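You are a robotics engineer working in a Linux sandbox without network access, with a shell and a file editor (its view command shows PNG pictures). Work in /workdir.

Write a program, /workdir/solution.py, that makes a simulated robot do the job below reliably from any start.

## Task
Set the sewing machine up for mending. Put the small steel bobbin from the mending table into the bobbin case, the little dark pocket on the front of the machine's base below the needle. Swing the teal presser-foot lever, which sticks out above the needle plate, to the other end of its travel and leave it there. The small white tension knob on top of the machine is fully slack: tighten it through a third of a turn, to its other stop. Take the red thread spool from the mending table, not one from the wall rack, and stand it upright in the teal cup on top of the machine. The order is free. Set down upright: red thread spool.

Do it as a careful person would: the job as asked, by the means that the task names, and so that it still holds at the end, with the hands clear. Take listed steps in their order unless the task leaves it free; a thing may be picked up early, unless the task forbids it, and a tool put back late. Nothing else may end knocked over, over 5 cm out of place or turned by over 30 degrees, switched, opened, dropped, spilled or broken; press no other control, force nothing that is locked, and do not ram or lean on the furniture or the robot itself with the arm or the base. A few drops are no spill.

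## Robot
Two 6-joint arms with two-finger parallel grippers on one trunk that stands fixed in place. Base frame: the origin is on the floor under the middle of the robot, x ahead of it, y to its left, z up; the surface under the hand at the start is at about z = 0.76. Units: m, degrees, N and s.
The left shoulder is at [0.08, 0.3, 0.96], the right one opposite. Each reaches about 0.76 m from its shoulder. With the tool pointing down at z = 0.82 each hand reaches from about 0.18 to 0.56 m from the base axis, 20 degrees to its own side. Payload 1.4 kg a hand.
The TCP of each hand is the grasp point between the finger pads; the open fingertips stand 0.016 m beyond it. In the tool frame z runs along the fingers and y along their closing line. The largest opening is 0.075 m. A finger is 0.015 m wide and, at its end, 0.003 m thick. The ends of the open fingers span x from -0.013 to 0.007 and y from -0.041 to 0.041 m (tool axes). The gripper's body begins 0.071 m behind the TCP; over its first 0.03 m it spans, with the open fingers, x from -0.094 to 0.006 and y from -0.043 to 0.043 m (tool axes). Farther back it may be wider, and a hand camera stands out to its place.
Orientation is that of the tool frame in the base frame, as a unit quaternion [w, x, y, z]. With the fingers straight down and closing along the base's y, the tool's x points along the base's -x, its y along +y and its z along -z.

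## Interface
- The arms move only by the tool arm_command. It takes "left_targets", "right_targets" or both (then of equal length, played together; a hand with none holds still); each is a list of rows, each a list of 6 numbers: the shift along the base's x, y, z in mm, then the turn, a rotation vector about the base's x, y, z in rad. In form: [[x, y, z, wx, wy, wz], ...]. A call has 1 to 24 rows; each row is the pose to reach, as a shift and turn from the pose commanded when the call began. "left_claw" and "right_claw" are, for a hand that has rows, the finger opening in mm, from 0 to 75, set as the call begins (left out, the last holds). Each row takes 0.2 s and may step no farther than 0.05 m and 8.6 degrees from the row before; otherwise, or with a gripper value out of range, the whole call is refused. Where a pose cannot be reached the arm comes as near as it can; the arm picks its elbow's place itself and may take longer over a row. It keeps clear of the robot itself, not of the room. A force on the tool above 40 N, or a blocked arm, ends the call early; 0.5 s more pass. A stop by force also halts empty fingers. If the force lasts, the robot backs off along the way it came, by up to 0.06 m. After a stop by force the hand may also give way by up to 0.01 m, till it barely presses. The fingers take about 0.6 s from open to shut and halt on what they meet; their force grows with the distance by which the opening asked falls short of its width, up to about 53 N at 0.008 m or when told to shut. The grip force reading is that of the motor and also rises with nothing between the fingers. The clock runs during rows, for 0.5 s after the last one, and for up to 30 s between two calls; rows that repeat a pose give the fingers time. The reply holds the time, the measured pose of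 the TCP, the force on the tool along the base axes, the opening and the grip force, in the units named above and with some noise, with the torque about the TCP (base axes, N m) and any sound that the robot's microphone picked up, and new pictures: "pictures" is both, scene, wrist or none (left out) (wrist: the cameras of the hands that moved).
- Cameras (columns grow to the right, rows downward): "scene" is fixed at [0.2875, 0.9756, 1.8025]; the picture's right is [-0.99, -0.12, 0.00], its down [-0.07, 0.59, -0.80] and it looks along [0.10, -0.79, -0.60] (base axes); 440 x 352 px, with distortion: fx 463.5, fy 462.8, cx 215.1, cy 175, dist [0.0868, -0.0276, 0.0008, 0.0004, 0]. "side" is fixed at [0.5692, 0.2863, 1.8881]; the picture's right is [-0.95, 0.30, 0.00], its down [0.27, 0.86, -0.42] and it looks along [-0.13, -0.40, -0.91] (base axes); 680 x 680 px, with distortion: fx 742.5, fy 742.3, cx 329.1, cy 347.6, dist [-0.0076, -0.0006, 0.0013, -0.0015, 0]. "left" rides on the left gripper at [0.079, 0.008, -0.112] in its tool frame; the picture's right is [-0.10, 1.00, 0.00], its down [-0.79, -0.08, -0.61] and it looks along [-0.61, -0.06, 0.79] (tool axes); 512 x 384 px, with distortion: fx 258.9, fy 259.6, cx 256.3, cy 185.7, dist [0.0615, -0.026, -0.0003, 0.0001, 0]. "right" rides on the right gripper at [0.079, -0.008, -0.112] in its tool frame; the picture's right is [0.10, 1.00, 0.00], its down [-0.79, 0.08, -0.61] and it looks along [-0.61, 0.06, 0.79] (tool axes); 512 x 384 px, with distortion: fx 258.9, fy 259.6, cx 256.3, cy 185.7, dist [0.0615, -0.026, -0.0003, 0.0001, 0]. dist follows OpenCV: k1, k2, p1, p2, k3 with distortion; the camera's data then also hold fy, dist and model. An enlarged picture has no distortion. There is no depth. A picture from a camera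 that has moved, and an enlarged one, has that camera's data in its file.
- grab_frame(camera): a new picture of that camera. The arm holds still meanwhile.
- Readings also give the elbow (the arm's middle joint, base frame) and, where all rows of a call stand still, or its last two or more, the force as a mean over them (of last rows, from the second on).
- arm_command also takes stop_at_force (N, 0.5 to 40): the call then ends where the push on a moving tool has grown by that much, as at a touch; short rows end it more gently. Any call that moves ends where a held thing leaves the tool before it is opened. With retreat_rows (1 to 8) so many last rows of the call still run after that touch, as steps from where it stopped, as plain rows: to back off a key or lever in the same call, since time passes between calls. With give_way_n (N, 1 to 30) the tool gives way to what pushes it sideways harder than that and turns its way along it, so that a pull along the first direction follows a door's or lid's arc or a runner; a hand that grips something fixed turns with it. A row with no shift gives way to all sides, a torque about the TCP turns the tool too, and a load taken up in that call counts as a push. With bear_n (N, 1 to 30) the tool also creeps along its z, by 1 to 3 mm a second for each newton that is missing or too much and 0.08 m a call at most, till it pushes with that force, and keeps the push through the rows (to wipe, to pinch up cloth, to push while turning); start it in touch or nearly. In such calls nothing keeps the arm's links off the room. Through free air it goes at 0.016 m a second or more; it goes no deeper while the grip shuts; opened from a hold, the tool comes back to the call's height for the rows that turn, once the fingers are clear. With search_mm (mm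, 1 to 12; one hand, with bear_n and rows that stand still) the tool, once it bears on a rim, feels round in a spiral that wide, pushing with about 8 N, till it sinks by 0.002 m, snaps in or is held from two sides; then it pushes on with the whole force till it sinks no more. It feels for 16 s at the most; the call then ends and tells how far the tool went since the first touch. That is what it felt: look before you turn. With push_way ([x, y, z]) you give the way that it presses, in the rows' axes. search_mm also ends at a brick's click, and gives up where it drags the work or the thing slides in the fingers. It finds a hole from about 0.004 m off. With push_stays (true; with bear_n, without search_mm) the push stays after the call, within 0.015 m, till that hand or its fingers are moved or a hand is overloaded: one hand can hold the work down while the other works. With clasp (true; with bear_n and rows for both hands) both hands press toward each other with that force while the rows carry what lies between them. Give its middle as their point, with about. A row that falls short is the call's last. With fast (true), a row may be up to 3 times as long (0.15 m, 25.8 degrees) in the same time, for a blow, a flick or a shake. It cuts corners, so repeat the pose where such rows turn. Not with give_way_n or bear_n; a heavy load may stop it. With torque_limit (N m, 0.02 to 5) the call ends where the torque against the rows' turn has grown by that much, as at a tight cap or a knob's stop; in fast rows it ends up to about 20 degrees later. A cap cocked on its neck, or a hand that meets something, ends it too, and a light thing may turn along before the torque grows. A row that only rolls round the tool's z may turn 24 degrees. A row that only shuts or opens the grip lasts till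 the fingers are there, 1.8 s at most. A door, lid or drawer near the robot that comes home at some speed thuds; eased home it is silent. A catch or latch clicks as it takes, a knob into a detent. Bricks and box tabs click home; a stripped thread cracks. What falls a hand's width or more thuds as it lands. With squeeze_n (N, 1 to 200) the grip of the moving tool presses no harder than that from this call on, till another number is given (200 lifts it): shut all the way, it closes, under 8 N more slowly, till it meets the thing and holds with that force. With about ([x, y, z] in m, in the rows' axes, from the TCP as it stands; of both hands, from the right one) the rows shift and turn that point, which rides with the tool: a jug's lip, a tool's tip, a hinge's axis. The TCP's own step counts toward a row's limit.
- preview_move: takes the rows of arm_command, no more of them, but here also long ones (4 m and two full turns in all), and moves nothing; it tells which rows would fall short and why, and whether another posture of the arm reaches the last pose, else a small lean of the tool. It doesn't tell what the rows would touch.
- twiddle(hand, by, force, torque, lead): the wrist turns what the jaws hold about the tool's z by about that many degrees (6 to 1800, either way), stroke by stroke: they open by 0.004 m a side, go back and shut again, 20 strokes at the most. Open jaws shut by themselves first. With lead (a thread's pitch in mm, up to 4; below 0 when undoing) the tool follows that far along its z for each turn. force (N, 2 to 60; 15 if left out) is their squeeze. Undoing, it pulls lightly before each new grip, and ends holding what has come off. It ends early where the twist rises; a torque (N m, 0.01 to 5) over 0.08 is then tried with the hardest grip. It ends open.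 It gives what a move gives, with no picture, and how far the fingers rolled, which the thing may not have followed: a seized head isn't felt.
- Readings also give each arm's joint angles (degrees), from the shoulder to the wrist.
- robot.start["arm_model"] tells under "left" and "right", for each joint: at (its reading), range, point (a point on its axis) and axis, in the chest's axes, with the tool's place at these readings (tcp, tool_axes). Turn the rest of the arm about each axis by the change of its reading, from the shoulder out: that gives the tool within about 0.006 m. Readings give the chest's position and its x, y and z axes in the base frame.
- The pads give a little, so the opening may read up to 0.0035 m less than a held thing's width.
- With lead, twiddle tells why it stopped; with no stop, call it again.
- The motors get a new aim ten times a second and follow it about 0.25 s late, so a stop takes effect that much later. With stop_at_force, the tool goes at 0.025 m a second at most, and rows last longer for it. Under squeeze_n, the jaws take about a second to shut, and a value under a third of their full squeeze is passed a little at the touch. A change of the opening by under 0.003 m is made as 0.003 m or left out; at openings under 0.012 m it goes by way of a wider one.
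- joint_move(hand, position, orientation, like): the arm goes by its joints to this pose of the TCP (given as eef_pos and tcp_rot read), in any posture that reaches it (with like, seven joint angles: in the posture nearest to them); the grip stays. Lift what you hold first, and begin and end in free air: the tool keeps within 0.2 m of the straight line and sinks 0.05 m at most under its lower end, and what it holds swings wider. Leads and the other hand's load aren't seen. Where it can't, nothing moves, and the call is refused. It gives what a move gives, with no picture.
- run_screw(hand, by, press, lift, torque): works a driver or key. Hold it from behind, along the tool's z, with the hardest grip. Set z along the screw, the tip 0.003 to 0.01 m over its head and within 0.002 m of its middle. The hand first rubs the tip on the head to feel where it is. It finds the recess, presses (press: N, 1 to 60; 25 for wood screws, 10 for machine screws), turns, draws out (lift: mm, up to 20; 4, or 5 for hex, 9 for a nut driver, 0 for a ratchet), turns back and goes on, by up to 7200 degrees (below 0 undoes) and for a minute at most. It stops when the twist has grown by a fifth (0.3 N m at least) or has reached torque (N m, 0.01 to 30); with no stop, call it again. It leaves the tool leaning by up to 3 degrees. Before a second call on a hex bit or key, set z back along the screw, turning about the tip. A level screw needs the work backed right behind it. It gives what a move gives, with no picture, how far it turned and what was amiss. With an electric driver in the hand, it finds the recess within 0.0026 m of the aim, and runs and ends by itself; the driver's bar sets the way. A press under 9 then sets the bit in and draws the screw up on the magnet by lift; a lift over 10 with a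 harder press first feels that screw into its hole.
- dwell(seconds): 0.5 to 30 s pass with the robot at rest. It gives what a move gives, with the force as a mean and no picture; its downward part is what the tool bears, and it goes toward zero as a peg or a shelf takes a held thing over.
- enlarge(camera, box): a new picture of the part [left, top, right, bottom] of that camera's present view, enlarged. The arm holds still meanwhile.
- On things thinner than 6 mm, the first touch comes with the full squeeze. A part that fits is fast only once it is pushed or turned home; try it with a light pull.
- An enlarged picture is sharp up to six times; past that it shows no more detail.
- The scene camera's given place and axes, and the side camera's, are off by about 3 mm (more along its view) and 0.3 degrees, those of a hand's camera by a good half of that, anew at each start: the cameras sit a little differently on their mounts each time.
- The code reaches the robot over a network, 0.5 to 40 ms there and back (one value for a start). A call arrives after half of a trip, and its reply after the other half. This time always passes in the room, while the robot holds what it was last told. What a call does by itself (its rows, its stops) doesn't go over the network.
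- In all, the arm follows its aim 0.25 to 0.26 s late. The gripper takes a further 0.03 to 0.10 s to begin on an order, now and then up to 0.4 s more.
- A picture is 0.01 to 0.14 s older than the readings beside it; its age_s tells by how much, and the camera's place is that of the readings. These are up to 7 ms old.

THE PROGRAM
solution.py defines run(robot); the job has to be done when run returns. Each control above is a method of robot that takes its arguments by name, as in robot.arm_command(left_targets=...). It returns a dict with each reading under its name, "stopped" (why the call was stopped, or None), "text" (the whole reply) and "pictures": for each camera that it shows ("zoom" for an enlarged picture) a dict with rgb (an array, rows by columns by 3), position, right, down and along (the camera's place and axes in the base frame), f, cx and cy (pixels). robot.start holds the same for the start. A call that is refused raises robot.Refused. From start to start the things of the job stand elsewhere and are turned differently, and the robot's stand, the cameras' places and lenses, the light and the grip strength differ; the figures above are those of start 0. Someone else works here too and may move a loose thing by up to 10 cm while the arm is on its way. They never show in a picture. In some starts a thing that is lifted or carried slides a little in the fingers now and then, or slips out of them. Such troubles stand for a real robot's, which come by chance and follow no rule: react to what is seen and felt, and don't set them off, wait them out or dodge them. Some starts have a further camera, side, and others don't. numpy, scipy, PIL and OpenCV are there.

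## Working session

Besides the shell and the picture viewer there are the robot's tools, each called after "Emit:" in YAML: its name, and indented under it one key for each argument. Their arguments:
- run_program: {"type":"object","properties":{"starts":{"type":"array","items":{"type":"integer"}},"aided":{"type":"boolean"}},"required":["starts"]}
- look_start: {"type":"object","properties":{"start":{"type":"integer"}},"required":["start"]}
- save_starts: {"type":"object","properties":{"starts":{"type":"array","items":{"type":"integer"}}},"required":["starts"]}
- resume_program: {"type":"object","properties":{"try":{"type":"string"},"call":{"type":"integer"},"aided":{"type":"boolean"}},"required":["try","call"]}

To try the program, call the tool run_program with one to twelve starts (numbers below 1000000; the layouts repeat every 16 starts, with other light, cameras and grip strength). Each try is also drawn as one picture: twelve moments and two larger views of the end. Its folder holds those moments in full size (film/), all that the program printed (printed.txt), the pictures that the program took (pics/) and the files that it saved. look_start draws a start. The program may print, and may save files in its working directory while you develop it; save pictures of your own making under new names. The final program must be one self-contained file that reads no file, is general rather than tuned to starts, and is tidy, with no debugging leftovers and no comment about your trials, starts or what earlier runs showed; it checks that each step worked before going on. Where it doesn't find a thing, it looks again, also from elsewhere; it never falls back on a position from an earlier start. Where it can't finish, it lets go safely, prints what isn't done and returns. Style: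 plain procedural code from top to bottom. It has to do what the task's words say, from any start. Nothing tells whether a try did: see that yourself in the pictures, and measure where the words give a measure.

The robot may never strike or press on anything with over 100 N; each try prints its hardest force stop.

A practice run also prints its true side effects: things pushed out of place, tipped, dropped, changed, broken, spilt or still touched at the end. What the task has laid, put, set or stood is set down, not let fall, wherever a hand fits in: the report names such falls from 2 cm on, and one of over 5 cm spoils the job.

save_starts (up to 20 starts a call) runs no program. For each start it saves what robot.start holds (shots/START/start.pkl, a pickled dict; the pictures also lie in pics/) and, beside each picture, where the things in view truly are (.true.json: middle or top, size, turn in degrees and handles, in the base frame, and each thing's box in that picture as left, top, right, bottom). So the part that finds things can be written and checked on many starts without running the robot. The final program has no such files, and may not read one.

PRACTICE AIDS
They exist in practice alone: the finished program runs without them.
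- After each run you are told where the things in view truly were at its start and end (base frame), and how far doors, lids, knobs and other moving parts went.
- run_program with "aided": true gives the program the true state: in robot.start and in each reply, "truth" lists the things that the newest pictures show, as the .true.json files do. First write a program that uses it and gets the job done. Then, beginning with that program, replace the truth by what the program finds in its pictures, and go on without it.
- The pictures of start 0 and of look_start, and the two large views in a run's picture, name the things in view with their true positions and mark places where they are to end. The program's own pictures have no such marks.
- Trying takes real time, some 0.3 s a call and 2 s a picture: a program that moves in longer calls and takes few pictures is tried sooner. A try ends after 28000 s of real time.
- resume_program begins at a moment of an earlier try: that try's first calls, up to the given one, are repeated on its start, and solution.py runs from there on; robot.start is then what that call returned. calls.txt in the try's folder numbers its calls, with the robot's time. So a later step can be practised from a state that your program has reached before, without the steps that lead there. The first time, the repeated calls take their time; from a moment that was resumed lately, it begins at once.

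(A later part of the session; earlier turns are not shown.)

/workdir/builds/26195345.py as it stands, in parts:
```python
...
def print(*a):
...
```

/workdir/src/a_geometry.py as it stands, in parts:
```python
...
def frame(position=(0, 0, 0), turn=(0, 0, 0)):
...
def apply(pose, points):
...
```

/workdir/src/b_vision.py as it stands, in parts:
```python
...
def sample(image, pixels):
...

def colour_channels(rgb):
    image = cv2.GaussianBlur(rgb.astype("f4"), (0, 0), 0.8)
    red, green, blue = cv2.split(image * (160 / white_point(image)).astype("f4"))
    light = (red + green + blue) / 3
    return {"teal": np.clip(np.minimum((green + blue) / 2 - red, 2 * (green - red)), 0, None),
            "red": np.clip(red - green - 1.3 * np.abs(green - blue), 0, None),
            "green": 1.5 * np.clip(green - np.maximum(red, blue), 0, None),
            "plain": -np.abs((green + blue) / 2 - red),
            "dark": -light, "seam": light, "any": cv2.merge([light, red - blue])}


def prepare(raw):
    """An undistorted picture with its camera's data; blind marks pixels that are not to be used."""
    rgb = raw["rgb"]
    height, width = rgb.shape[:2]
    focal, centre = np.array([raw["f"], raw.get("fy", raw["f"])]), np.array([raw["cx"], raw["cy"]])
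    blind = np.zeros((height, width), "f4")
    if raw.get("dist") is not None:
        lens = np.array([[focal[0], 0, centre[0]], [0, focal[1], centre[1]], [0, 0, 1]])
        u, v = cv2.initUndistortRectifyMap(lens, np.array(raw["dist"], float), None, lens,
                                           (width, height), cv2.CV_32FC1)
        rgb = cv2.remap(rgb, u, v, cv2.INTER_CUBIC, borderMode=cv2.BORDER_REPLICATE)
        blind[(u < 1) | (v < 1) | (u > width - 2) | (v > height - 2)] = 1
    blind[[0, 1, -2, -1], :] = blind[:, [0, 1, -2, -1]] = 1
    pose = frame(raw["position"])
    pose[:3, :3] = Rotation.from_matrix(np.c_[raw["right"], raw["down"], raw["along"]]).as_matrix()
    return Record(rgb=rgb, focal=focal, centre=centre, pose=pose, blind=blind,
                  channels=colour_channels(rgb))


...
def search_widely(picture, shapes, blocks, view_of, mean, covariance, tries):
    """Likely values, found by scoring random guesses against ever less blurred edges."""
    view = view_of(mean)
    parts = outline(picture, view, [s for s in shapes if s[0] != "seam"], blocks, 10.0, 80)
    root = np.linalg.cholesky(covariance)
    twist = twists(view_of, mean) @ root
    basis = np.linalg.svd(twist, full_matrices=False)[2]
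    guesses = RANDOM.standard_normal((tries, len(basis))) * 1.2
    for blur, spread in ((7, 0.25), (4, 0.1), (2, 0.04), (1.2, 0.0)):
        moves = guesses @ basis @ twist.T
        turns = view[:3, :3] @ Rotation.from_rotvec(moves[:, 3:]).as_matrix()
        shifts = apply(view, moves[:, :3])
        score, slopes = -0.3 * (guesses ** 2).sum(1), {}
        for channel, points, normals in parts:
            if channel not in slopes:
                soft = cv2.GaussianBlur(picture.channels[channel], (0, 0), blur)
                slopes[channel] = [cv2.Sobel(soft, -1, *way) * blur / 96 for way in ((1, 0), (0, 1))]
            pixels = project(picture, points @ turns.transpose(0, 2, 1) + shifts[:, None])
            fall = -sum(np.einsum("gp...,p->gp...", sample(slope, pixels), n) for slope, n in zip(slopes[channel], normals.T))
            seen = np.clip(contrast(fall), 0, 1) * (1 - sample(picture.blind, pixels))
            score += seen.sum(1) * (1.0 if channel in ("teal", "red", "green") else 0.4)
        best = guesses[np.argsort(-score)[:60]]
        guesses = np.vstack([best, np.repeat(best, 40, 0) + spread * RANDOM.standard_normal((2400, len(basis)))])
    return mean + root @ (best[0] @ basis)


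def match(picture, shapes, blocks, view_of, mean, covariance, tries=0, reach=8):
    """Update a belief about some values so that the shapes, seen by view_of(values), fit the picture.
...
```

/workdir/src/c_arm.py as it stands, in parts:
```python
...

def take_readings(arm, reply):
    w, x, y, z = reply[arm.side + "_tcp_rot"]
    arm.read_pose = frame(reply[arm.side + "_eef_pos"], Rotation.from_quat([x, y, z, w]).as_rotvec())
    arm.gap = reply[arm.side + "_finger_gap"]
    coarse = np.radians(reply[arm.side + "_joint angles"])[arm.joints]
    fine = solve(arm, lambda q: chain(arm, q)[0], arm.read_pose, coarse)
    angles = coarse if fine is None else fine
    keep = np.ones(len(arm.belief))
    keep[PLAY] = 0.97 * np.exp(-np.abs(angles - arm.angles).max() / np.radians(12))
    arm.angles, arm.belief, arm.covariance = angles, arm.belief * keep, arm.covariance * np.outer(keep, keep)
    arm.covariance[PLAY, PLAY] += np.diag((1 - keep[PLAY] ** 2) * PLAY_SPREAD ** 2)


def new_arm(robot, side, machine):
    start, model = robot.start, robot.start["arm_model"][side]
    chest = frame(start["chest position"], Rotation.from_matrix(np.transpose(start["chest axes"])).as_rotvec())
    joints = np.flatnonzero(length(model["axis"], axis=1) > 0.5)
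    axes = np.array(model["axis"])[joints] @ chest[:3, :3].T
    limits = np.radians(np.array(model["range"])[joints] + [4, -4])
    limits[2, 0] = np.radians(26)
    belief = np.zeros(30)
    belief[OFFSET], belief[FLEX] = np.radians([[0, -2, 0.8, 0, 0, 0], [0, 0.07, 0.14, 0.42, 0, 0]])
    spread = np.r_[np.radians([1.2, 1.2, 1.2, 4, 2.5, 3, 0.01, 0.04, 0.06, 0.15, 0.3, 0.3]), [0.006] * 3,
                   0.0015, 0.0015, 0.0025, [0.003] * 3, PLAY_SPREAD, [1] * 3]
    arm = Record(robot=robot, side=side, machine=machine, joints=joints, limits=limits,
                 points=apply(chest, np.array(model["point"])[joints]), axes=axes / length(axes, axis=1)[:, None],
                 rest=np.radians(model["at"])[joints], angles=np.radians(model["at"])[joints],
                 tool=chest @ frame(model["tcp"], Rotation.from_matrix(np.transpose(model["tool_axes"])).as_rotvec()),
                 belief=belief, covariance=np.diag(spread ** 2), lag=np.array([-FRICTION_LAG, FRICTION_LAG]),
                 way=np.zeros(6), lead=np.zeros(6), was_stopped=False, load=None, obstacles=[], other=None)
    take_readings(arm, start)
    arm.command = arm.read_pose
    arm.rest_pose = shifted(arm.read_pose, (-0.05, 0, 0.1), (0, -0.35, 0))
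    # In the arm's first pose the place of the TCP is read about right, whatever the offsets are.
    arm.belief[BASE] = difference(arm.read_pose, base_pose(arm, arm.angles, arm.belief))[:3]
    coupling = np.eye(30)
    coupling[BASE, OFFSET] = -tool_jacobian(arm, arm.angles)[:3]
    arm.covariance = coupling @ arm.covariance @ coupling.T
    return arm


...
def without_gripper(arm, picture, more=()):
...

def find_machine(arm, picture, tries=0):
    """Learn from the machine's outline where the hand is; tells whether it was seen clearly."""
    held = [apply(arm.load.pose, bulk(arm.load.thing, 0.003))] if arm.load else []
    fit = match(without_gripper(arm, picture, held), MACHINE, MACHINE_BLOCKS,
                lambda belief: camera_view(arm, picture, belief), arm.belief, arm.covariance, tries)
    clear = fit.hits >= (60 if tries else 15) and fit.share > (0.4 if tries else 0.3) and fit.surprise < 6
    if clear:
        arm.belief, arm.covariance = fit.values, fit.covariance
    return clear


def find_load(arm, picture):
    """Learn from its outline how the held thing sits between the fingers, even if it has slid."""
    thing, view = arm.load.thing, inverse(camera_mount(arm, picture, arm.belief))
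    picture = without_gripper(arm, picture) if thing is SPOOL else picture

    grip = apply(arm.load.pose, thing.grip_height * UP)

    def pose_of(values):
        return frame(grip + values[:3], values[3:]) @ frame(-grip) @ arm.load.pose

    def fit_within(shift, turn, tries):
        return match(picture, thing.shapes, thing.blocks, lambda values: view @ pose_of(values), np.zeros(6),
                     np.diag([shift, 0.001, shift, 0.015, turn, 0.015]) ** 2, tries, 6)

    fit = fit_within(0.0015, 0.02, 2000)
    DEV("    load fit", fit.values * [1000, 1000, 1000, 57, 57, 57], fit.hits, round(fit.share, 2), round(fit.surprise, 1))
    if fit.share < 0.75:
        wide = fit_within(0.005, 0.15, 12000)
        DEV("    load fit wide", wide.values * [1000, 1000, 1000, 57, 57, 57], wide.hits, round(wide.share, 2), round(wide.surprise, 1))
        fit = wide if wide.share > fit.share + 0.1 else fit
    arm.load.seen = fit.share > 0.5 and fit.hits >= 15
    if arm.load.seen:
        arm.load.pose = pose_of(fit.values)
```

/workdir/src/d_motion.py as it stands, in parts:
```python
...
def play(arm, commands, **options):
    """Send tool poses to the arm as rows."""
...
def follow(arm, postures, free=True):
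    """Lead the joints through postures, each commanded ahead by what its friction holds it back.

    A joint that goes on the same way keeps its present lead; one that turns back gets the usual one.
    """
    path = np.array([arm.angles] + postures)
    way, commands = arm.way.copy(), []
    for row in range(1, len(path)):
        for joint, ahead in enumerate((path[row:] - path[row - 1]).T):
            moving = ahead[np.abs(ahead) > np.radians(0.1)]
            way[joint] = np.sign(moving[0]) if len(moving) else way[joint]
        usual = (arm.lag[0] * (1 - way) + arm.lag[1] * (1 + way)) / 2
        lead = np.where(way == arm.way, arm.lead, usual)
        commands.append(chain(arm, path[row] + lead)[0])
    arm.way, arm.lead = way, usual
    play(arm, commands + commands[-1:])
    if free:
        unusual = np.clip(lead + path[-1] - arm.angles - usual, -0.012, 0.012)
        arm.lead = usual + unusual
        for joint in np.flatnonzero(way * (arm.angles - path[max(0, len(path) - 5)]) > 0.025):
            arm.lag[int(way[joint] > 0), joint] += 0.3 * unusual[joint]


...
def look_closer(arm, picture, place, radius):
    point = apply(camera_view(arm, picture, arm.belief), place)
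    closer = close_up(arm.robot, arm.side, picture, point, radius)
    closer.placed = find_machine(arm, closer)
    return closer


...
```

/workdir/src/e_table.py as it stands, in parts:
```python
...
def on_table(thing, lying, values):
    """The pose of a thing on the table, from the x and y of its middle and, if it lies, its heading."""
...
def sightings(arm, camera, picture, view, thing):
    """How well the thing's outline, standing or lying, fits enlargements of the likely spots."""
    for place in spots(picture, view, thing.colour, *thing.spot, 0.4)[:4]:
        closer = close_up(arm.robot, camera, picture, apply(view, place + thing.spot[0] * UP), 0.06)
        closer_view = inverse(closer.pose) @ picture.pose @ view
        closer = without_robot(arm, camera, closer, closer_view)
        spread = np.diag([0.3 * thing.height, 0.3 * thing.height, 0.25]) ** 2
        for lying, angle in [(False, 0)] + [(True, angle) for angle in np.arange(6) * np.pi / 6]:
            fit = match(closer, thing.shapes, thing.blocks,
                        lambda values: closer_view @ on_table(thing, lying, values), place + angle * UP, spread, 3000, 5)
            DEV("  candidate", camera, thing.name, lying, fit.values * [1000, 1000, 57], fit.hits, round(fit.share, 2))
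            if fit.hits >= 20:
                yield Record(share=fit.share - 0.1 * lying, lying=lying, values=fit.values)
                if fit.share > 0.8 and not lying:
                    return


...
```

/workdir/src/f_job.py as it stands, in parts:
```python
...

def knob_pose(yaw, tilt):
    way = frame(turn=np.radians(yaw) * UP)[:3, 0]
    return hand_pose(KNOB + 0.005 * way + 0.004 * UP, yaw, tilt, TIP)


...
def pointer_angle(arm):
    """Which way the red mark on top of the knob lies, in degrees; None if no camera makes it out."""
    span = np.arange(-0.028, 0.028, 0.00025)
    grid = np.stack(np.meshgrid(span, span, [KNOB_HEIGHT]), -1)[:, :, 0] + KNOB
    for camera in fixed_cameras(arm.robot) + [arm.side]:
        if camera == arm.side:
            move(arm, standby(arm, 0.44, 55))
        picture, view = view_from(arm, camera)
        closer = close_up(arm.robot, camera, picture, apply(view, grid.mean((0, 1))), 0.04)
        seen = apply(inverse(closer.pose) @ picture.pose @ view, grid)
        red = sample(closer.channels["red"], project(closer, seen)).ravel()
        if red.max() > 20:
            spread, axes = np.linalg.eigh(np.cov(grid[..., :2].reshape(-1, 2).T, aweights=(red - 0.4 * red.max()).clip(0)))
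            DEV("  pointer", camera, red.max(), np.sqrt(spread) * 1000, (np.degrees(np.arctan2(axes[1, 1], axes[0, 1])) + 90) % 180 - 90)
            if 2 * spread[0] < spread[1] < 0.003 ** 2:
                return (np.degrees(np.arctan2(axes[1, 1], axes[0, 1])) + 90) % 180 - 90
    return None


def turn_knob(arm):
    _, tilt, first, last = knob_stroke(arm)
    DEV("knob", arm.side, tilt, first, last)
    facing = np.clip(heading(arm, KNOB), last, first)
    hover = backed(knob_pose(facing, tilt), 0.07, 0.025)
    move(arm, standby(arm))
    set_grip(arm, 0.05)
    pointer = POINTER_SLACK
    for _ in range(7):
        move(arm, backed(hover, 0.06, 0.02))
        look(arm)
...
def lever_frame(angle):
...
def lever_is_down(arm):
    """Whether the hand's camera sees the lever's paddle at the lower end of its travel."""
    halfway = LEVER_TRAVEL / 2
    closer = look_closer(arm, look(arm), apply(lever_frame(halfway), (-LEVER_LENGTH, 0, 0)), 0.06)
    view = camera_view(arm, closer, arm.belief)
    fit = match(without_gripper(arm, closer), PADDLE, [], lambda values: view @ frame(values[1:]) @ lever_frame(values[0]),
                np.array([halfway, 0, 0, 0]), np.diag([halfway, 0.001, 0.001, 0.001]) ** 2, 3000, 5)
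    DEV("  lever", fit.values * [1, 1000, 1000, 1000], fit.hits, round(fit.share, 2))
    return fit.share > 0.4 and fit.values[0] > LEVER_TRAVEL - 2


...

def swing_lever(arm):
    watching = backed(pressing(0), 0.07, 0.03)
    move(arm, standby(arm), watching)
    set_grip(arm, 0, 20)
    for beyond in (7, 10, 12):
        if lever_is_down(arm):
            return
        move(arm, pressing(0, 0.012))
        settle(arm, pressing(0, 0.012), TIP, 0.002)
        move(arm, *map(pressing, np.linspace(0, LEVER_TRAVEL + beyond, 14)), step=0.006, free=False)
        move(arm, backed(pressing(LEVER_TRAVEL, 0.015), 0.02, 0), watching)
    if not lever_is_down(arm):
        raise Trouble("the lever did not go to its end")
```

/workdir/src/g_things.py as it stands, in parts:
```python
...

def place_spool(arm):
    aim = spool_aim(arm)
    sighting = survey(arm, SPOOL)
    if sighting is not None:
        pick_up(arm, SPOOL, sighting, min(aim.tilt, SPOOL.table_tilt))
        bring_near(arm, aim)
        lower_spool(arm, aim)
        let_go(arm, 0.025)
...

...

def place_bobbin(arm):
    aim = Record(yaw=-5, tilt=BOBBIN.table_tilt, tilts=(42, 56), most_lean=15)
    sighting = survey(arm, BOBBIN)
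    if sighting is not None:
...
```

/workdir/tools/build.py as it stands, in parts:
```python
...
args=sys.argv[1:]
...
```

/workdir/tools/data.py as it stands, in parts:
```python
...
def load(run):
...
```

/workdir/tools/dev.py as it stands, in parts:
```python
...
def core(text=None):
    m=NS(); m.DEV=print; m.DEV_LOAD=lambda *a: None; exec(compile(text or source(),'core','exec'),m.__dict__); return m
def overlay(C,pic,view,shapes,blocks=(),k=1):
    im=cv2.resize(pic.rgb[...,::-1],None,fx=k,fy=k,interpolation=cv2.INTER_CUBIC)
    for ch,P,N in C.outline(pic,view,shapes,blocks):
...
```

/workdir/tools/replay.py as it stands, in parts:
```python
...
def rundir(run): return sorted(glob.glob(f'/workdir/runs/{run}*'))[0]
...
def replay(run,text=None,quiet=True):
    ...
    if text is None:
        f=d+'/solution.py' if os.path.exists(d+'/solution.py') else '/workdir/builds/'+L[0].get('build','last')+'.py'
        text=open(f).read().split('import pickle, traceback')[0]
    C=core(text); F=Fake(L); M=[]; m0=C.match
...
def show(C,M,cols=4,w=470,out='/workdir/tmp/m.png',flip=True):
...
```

```bash
cd /workdir/tools && cat > t49.py <<'E'
from replay import *
run=sys.argv[1]; lo,hi=int(sys.argv[2]),int(sys.argv[3])
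text=open(rundir(run)+'/solution.py').read().split('import pickle, traceback')[0]
C,L,M=replay(run,text)
sel=[m for m in M if lo<=m.call<=hi]
for m in sel:
    p=np.array([-0.065,0.102,0.142]) 
    if m.who=='find_machine':
        print(m.call,m.who,m.fit.hits,round(m.fit.share,2),round(m.fit.surprise,1),'shift of paddle in camera',(C.apply(m.view,p)-C.apply(m.view0,p))*1000,'eye',C.inverse(m.view)[:3,3]*1000, 'eye0',C.inverse(m.view0)[:3,3]*1000)
    else: print(m.call,m.who,m.fit.values*[1,1000,1000,1000],m.fit.hits,round(m.fit.share,2),round(m.fit.surprise,1), np.sqrt(m.fit.covariance[0,0]))
show(C,sel[:6],cols=3,w=600)
E
timeout 550 python3 t49.py 028_start305 111 117
```

```text
111 find_machine 158 0.96 2.6 shift of paddle in camera [ 1.13 -2.87 -2.9 ] eye [-293.12  147.62  221.81] eye0 [-294.5   149.06  221.08]
112 find_machine 8 0.05 0.5 shift of paddle in camera [-0.11 -0.01  0.04] eye [-293.43  147.76  221.84] eye0 [-293.42  147.61  221.82]
112 lever_is_down [31.81  0.05 -0.35 -0.13] 38 0.88 0.9 0.9729871976942275
116 find_machine 158 0.95 0.8 shift of paddle in camera [ 0.32  0.47 -0.09] eye [-293.04  145.88  222.9 ] eye0 [-293.11  146.2   223.42]
117 find_machine 118 0.75 1.1 shift of paddle in camera [-0.08  0.   -0.15] eye [-292.95  145.86  222.83] eye0 [-293.14  145.69  222.79]
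117 lever_is_down [34.5   0.02 -0.13 -0.3 ] 39 0.91 1.0 1.0570678339511455
```

View /workdir/tmp/m.png

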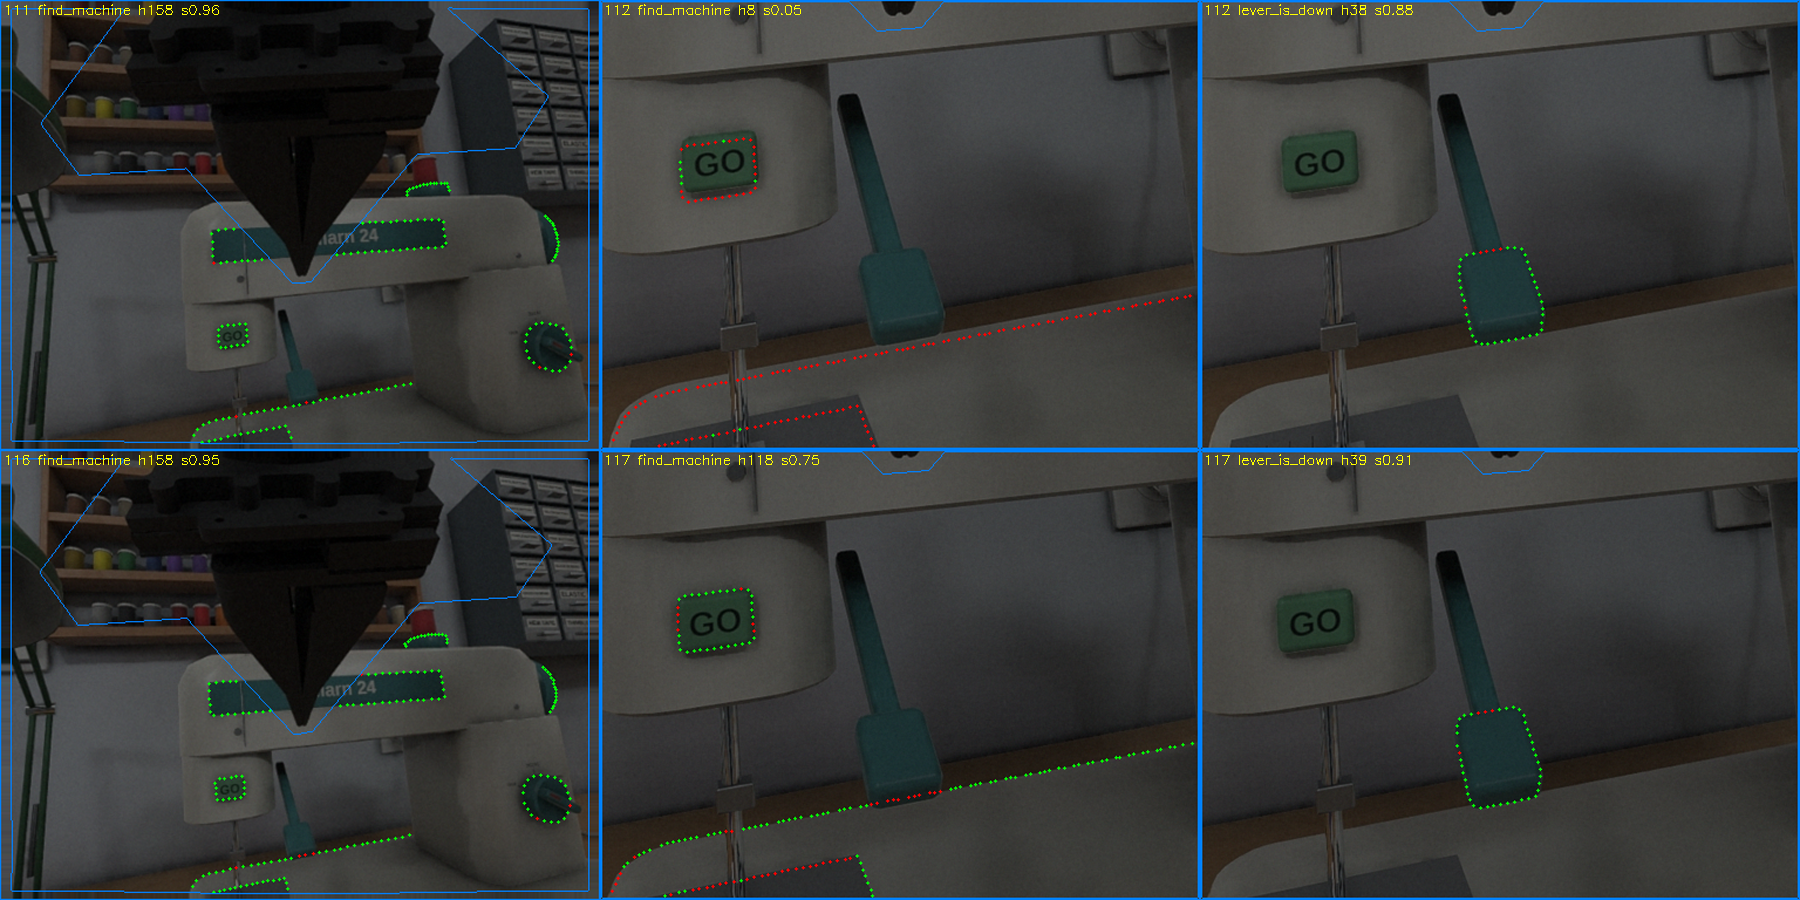

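```bash
cd /workdir/tools && cat > t50.py <<'E'
from replay import *
from scipy.spatial.transform import Rotation as R
def pose(p): 
    T=np.eye(4); T[:3,:3]=np.c_[p['right'],p['down'],p['along']]; T[:3,3]=p['position']; return T
L=pickle.load(open(rundir('028_start305')+'/log.pkl','rb'))
for i in range(109,118):
    e=L[i]; r=e['reply']; ps=r.get('pictures') or {}
    print(i,e['name'],r.get('time'),[ (k,p.get('age_s'),np.array(p['position'])*1000,np.array(p['along'])*57.3) for k,p in ps.items()], list(r.keys())[:3])
print(L[111]['reply']['text'][:600])
allrows=[]
for d in sorted(glob.glob('/workdir/runs/028*')+glob.glob('/workdir/runs/027*')):
    L=pickle.load(open(d+'/log.pkl','rb'))
    for i in range(2,len(L)-1):
        if L[i]['name']=='grab_frame' and L[i+1]['name']=='enlarge' and L[i]['args']['camera'] in('left','right') and L[i+1]['args']['camera']==L[i]['args']['camera'] and L[i-1]['name']=='arm_command':
            a=list(L[i]['reply']['pictures'].values())[0]; b=L[i+1]['reply']['pictures']['zoom']
            D=np.linalg.inv(pose(a))@pose(b); side=L[i]['args']['camera']
            rows=np.array(L[i-1]['args'][side+'_targets']); last=np.linalg.norm(rows[-2,:3]-rows[-3,:3]) if len(rows)>2 else 0
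            allrows.append((np.linalg.norm(D[:3,3])*1000,np.degrees(R.from_matrix(D[:3,:3]).magnitude()),last,a.get('age_s') or 0,int(d[-3:].lstrip('tr')),i))
A=np.array(allrows); print(len(A)); print(np.percentile(A[:,:4],[50,90,97,100],axis=0)); print(A[np.argsort(-A[:,1])[:14]])
E
timeout 550 python3 t50.py
```

```text
109 arm_command 151.4 [] ['stopped', 'text', 'time']
110 arm_command 153.5 [] ['stopped', 'text', 'time']
111 grab_frame None [('left', 0.091, array([353.2,  43.3, 990.8]), array([ 54.8 , -13.61,   9.74]))] ['stopped', 'text', 'taken']
112 enlarge None [('zoom', 0.122, array([352.9,  43.3, 990.8]), array([ 54.8 , -13.65,   9.69]))] ['stopped', 'text', '2.64 times; it has an f, cx and cy of its own']
113 arm_command 155.1 [] ['stopped', 'text', 'time']
114 arm_command 158.9 [] ['stopped', 'text', 'time']
115 arm_command 160.8 [] ['stopped', 'text', 'time']
116 grab_frame None [('left', 0.12, array([354.1,  40.9, 993.2]), array([ 54.68, -13.73,  10.23]))] ['stopped', 'text', 'taken']
117 enlarge None [('zoom', 0.107, array([354. ,  40.7, 993.1]), array([ 54.68, -13.75,  10.22]))] ['stopped', 'text', '2.64 times; it has an f, cx and cy of its own']
taken
335
[[ 0.    0.   10.14  0.07]
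 [ 0.14  0.01 23.11  0.12]
 [ 0.24  0.03 24.2   0.13]
 [ 1.01  0.08 25.03  0.14]]
[[  0.64   0.08  20.79   0.05  20.   117.  ]
 [  0.3    0.07  20.8    0.09 305.   111.  ]
 [  0.24   0.06  24.51   0.11 304.   110.  ]
 [  1.01   0.06  21.8    0.05 306.    82.  ]
 [  0.4    0.05  20.77   0.12  31.    54.  ]
 [  0.46   0.04  20.53   0.02 111.    58.  ]
 [  0.17   0.03  22.51   0.1  337.    98.  ]
 [  0.33   0.03  20.72   0.05  20.    38.  ]
 [  0.24   0.03  23.72   0.03 111.   165.  ]
 [  0.32   0.03  22.19   0.05 111.    76.  ]
 [  0.24   0.03  20.77   0.12 305.   116.  ]
 [  0.14   0.03  23.58   0.07 337.   176.  ]
 [  0.1    0.03   7.73   0.08 337.   149.  ]
 [  0.33   0.02  25.03   0.1   31.   110.  ]]
```

```bash
cd /workdir && python3 - <<'E'
def sub(p,a,b):
    s=open(p).read(); assert s.count(a)==1,(p,a,s.count(a)); open(p,'w').write(s.replace(a,b))
sub('src/d_motion.py','play(arm, commands + commands[-1:])','play(arm, commands + 2 * commands[-1:])')
sub('src/f_job.py','(7, 10, 12)','(5, 8, 11)')
sub('src/d_motion.py','''    closer.placed = find_machine(arm, closer)
''','''    find_machine(arm, closer)
''')
E
python3 tools/build.py final; awk 'length>120{print FILENAME": "FNR": "length}' src/*.py | head -40; python3 -m pyflakes solution.py 2>&1 | head; python3 - <<'E'
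import ast,collections
src=open('/workdir/solution.py').read(); t=ast.parse(src)
names=collections.Counter(n.id for n in ast.walk(t) if isinstance(n,ast.Name) and isinstance(n.ctx,ast.Load))
attrs=collections.Counter(n.attr for n in ast.walk(t) if isinstance(n,ast.Attribute) and isinstance(n.ctx,ast.Load))
for n in t.body:
    if isinstance(n,ast.FunctionDef) and not names[n.name]: print('unused def',n.name)
    if isinstance(n,ast.Assign):
        for x in ast.walk(n.targets[0]):
            if isinstance(x,ast.Name) and not names[x.id]: print('unused const',x.id)
for n in ast.walk(t):
    if isinstance(n,ast.Call) and getattr(n.func,'id','')=='Record':
        for k in n.keywords:
            if k.arg and not attrs[k.arg]: print('unused field',k.arg)
    if isinstance(n,ast.FunctionDef):
        used={x.id for x in ast.walk(n) if isinstance(x,ast.Name) and isinstance(x.ctx,ast.Load)}
        for a in n.args.args:
            if a.arg not in used: print('unused arg',n.name,a.arg)
        for x in ast.walk(n):
            if isinstance(x,ast.Name) and isinstance(x.ctx,ast.Store) and x.id not in used and x.id!='_': print('unused var',n.name,x.id)
E
```

```text
1329 lines
src/b_vision.py: 178: 126
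src/c_arm.py: 156: 123
src/c_arm.py: 159: 136
src/e_table.py: 67: 121
src/e_table.py: 119: 123
src/f_job.py: 120: 123
src/f_job.py: 121: 137
src/f_job.py: 171: 123
src/g_things.py: 205: 123
python3.13: No module named pyflakes
unused field rgb
```

```bash
cd /workdir && python3 - <<'E'
def sub(p,a,b):
    s=open(p).read(); assert s.count(a)==1,(p,a,s.count(a)); open(p,'w').write(s.replace(a,b))
sub('src/b_vision.py','''            fall = -sum(np.einsum("gp...,p->gp...", sample(slope, pixels), n) for slope, n in zip(slopes[channel], normals.T))
''','''            fall = -sum(np.einsum("gp...,p->gp...", sample(slope, pixels), normal)
                        for slope, normal in zip(slopes[channel], normals.T))
''')
sub('src/b_vision.py','''    return Record(rgb=rgb, focal=focal, centre=centre, pose=pose, blind=blind,
                  channels=colour_channels(rgb))
''','''    return Record(focal=focal, centre=centre, pose=pose, blind=blind, channels=colour_channels(rgb))
''')
sub('src/b_vision.py','''def colour_channels(rgb):
''','''def colour_channels(rgb):
    """Layers in which each kind of shape stands out, whatever the camera's brightness and colour cast."""
''')
sub('src/e_table.py','''            fit = match(closer, thing.shapes, thing.blocks,
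                        lambda values: closer_view @ on_table(thing, lying, values), place + angle * UP, spread, 3000, 5)
''','''            fit = match(closer, thing.shapes, thing.blocks, lambda values: closer_view @ on_table(thing, lying, values),
                        place + angle * UP, spread, 3000, 5)
''')
sub('src/f_job.py','''            spread, axes = np.linalg.eigh(np.cov(grid[..., :2].reshape(-1, 2).T, aweights=(red - 0.4 * red.max()).clip(0)))
''','''            weights = (red - 0.4 * red.max()).clip(0)
            spread, axes = np.linalg.eigh(np.cov(grid[..., :2].reshape(-1, 2).T, aweights=weights))
''')
sub('src/f_job.py','''    fit = match(without_gripper(arm, closer), PADDLE, [], lambda values: view @ frame(values[1:]) @ lever_frame(values[0]),
                np.array''','''    fit = match(without_gripper(arm, closer), PADDLE, [],
                lambda values: view @ frame(values[1:]) @ lever_frame(values[0]),
                np.array''')
sub('src/f_job.py','''def turn_knob(arm):
''','''def turn_knob(arm):
    """Turn the knob clockwise, stroke by stroke, till its mark stays behind the hand at the other stop."""
''')
sub('src/f_job.py','''def swing_lever(arm):
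''','''def swing_lever(arm):
    """Push the lever down along its arc with the shut fingers, unless it is seen to be down."""
''')
sub('src/f_job.py','''def knob_pose(yaw, tilt):
''','''def knob_pose(yaw, tilt):
    """The tool pose that has the knob between the finger tips."""
''')
sub('src/g_things.py','''def place_spool(arm):
''','''def place_spool(arm):
    """Take the red spool from the table, stand it in the cup and see that it stands there."""
''')
sub('src/g_things.py','''def place_bobbin(arm):
''','''def place_bobbin(arm):
    """Take the bobbin from the table, lay it in its case and see that it lies flat there."""
''')
sub('src/c_arm.py','''def take_readings(arm, reply):
''','''def take_readings(arm, reply):
    """Note the arm's readings; the farther it has moved, the less is known of the play in its joints."""
''')
sub('src/c_arm.py','''def new_arm(robot, side, machine):
''','''def new_arm(robot, side, machine):
    """The record of an arm: its model, its state and what is believed about its errors."""
''')
sub('src/c_arm.py','''    picture = without_gripper(arm, picture) if thing is SPOOL else picture

    grip''','''    picture = without_gripper(arm, picture) if thing is SPOOL else picture
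    grip''')
sub('tools/dev.py',"m.__dict__); return m","""m.__dict__)
    cc=m.colour_channels; m.colour_channels=lambda rgb: dict(cc(rgb),rgb=rgb)
    return m""")
sub('tools/dev.py',"pic.rgb[...,::-1]","pic.channels['rgb'][...,::-1]")
E
python3 tools/build.py final; awk 'length>120{print FILENAME": "FNR": "length}' solution.py; grep -n "#" solution.py | grep -v "# ---"; sed -n '/^# -* getting ready/,/^# -* taking and holding/p' solution.py | sed -n 75,200p
```

```text
1338 lines
87:# A shape is a convex body and the colour channel in which it stands out from what is around it.
139:# spot: height and radius of the thing's coloured part; axle: height of its axis when it lies;
140:# table_tilt: the most tilt of the hand at which the hand's camera stays off the table;
141:# rights_from: the most lean from which the thing comes to stand by itself.
392:# An arm's belief holds the errors of its readings: joint offsets, flex under the arm's weight,
393:# the place of its base, its camera's mount, and a play in the joints that changes as it moves.
490:    # In the arm's first pose the place of the TCP is read about right, whatever the offsets are.
875:            # The search has put the machine's offset down to the arm's base: hand it over to the machine.
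1333:        # The hand has since worked close by the lever, so see to it once more.
    for lift in (0.03, 0.02, 0.01, 0):
        raised = shifted(tool_pose(arm), lift * UP)
        front = shifted(raised, (min(0, -0.2 - raised[0, 3]), 0, max(0, 0.1 - raised[2, 3])))
        if plan(arm, [raised, front]) is not None:
            break
    move(arm, raised, step=0.008, free=False)
    move(arm, front)
    travel(arm, standby(arm))
    if arm.was_stopped:
        renew_command(arm)


# ---------------------------------------------------------------- the tension knob

def knob_pose(yaw, tilt):
    """The tool pose that has the knob between the finger tips."""
    way = frame(turn=np.radians(yaw) * UP)[:3, 0]
    return hand_pose(KNOB + 0.005 * way + 0.004 * UP, yaw, tilt, TIP)


def knob_stroke(arm):
    """The widest clockwise stroke round the knob that the arm manages: (worth, tilt, first yaw, last yaw)."""
    options = [(0, 0, 0, 0)]
    yaws = np.arange(35, -36, -5) if arm.side == "left" else np.arange(45, -26, -5)
    for tilt in (60, 66, 72, 78, 84):
        reached = [yaw for yaw in yaws if posture(arm, shifted(knob_pose(yaw, tilt), 0.025 * UP)) is not None]
        if reached:
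            options.append((reached[0] - reached[-1] - 0.3 * (tilt - 60), tilt, reached[0], reached[-1]))
    return max(options)


def pointer_angle(arm):
    """Which way the red mark on top of the knob lies, in degrees; None if no camera makes it out."""
    span = np.arange(-0.028, 0.028, 0.00025)
    grid = np.stack(np.meshgrid(span, span, [KNOB_HEIGHT]), -1)[:, :, 0] + KNOB
    for camera in fixed_cameras(arm.robot) + [arm.side]:
        if camera == arm.side:
            move(arm, standby(arm, 0.44, 55))
        picture, view = view_from(arm, camera)
        closer = close_up(arm.robot, camera, picture, apply(view, grid.mean((0, 1))), 0.04)
        seen = apply(inverse(closer.pose) @ picture.pose @ view, grid)
        red = sample(closer.channels["red"], project(closer, seen)).ravel()
        if red.max() > 20:
            weights = (red - 0.4 * red.max()).clip(0)
            spread, axes = np.linalg.eigh(np.cov(grid[..., :2].reshape(-1, 2).T, aweights=weights))
            if 2 * spread[0] < spread[1] < 0.003 ** 2:
                return (np.degrees(np.arctan2(axes[1, 1], axes[0, 1])) + 90) % 180 - 90
    return None


def turn_knob(arm):
    """Turn the knob clockwise, stroke by stroke, till its mark stays behind the hand at the other stop."""
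    _, tilt, first, last = knob_stroke(arm)
    facing = np.clip(heading(arm, KNOB), last, first)
    hover = backed(knob_pose(facing, tilt), 0.07, 0.025)
    move(arm, standby(arm))
    set_grip(arm, 0.05)
    pointer = POINTER_SLACK
    for _ in range(7):
        move(arm, backed(hover, 0.06, 0.02))
        look(arm)
        move(arm, hover)
        look_closer(arm, look(arm), KNOB, 0.09)
        move(arm, backed(knob_pose(facing, tilt), 0.015, 0.02))
        move(arm, *[shifted(knob_pose(yaw, tilt), 0.02 * UP) for yaw in np.linspace(facing, first, 5)])
        look(arm)
        move(arm, knob_pose(first, tilt), step=0.005)
        settle(arm, knob_pose(first, tilt), TIP, 0.0015)
        stroke = min(first - last, pointer - POINTER_TIGHT + 14) if 0.012 < set_grip(arm, 0, 10) < 0.032 else 0
        move(arm, *[knob_pose(yaw, tilt) for yaw in np.linspace(first, first - stroke, 16)], free=False)
        set_grip(arm, 0.05)
        move(arm, shifted(knob_pose(first - stroke, tilt), 0.022 * UP), step=0.008)
        move(arm, hover, backed(hover, 0.06, 0.02))
        seen = pointer_angle(arm)
        expected = pointer - (0.8 if seen is None else 0.9) * stroke
        pointer = expected if seen is None else seen
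        if expected < POINTER_TIGHT - 3 and pointer < POINTER_TIGHT + 4:
            return
    raise Trouble("the knob did not come to its stop")


# ---------------------------------------------------------------- the presser-foot lever

def lever_frame(angle):
    return frame(LEVER_PIVOT, (0, -np.radians(angle), 0))


def lever_is_down(arm):
    """Whether the hand's camera sees the lever's paddle at the lower end of its travel."""
    halfway = LEVER_TRAVEL / 2
    closer = look_closer(arm, look(arm), apply(lever_frame(halfway), (-LEVER_LENGTH, 0, 0)), 0.06)
    view = camera_view(arm, closer, arm.belief)
    fit = match(without_gripper(arm, closer), PADDLE, [],
                lambda values: view @ frame(values[1:]) @ lever_frame(values[0]),
                np.array([halfway, 0, 0, 0]), np.diag([halfway, 0.001, 0.001, 0.001]) ** 2, 3000, 5)
    return fit.share > 0.4 and fit.values[0] > LEVER_TRAVEL - 2


def pressing(angle, above=0.0):
    """The tool pose that has the finger tips on the paddle of the lever at that angle."""
    return hand_pose(apply(lever_frame(angle), (-LEVER_LENGTH, 0, 0.0034 + above)), -10, 60, TIP)


def swing_lever(arm):
    """Push the lever down along its arc with the shut fingers, unless it is seen to be down."""
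    watching = backed(pressing(0), 0.07, 0.03)
    move(arm, standby(arm), watching)
    set_grip(arm, 0, 20)
    for beyond in (5, 8, 11):
        if lever_is_down(arm):
            return
        move(arm, pressing(0, 0.012))
        settle(arm, pressing(0, 0.012), TIP, 0.002)
        move(arm, *map(pressing, np.linspace(0, LEVER_TRAVEL + beyond, 14)), step=0.006, free=False)
        move(arm, backed(pressing(LEVER_TRAVEL, 0.015), 0.02, 0), watching)
    if not lever_is_down(arm):
        raise Trouble("the lever did not go to its end")


# ---------------------------------------------------------------- taking and holding a loose thing
```

```bash
cd /workdir && cp -r src tmp/src_030 && cat > exp/noside2.py <<'E'
def fixed_cameras(robot):
    return ["scene"]
E
python3 tools/build.py exp/degrade.py exp/noside2.py
```

```text
1440 lines
```

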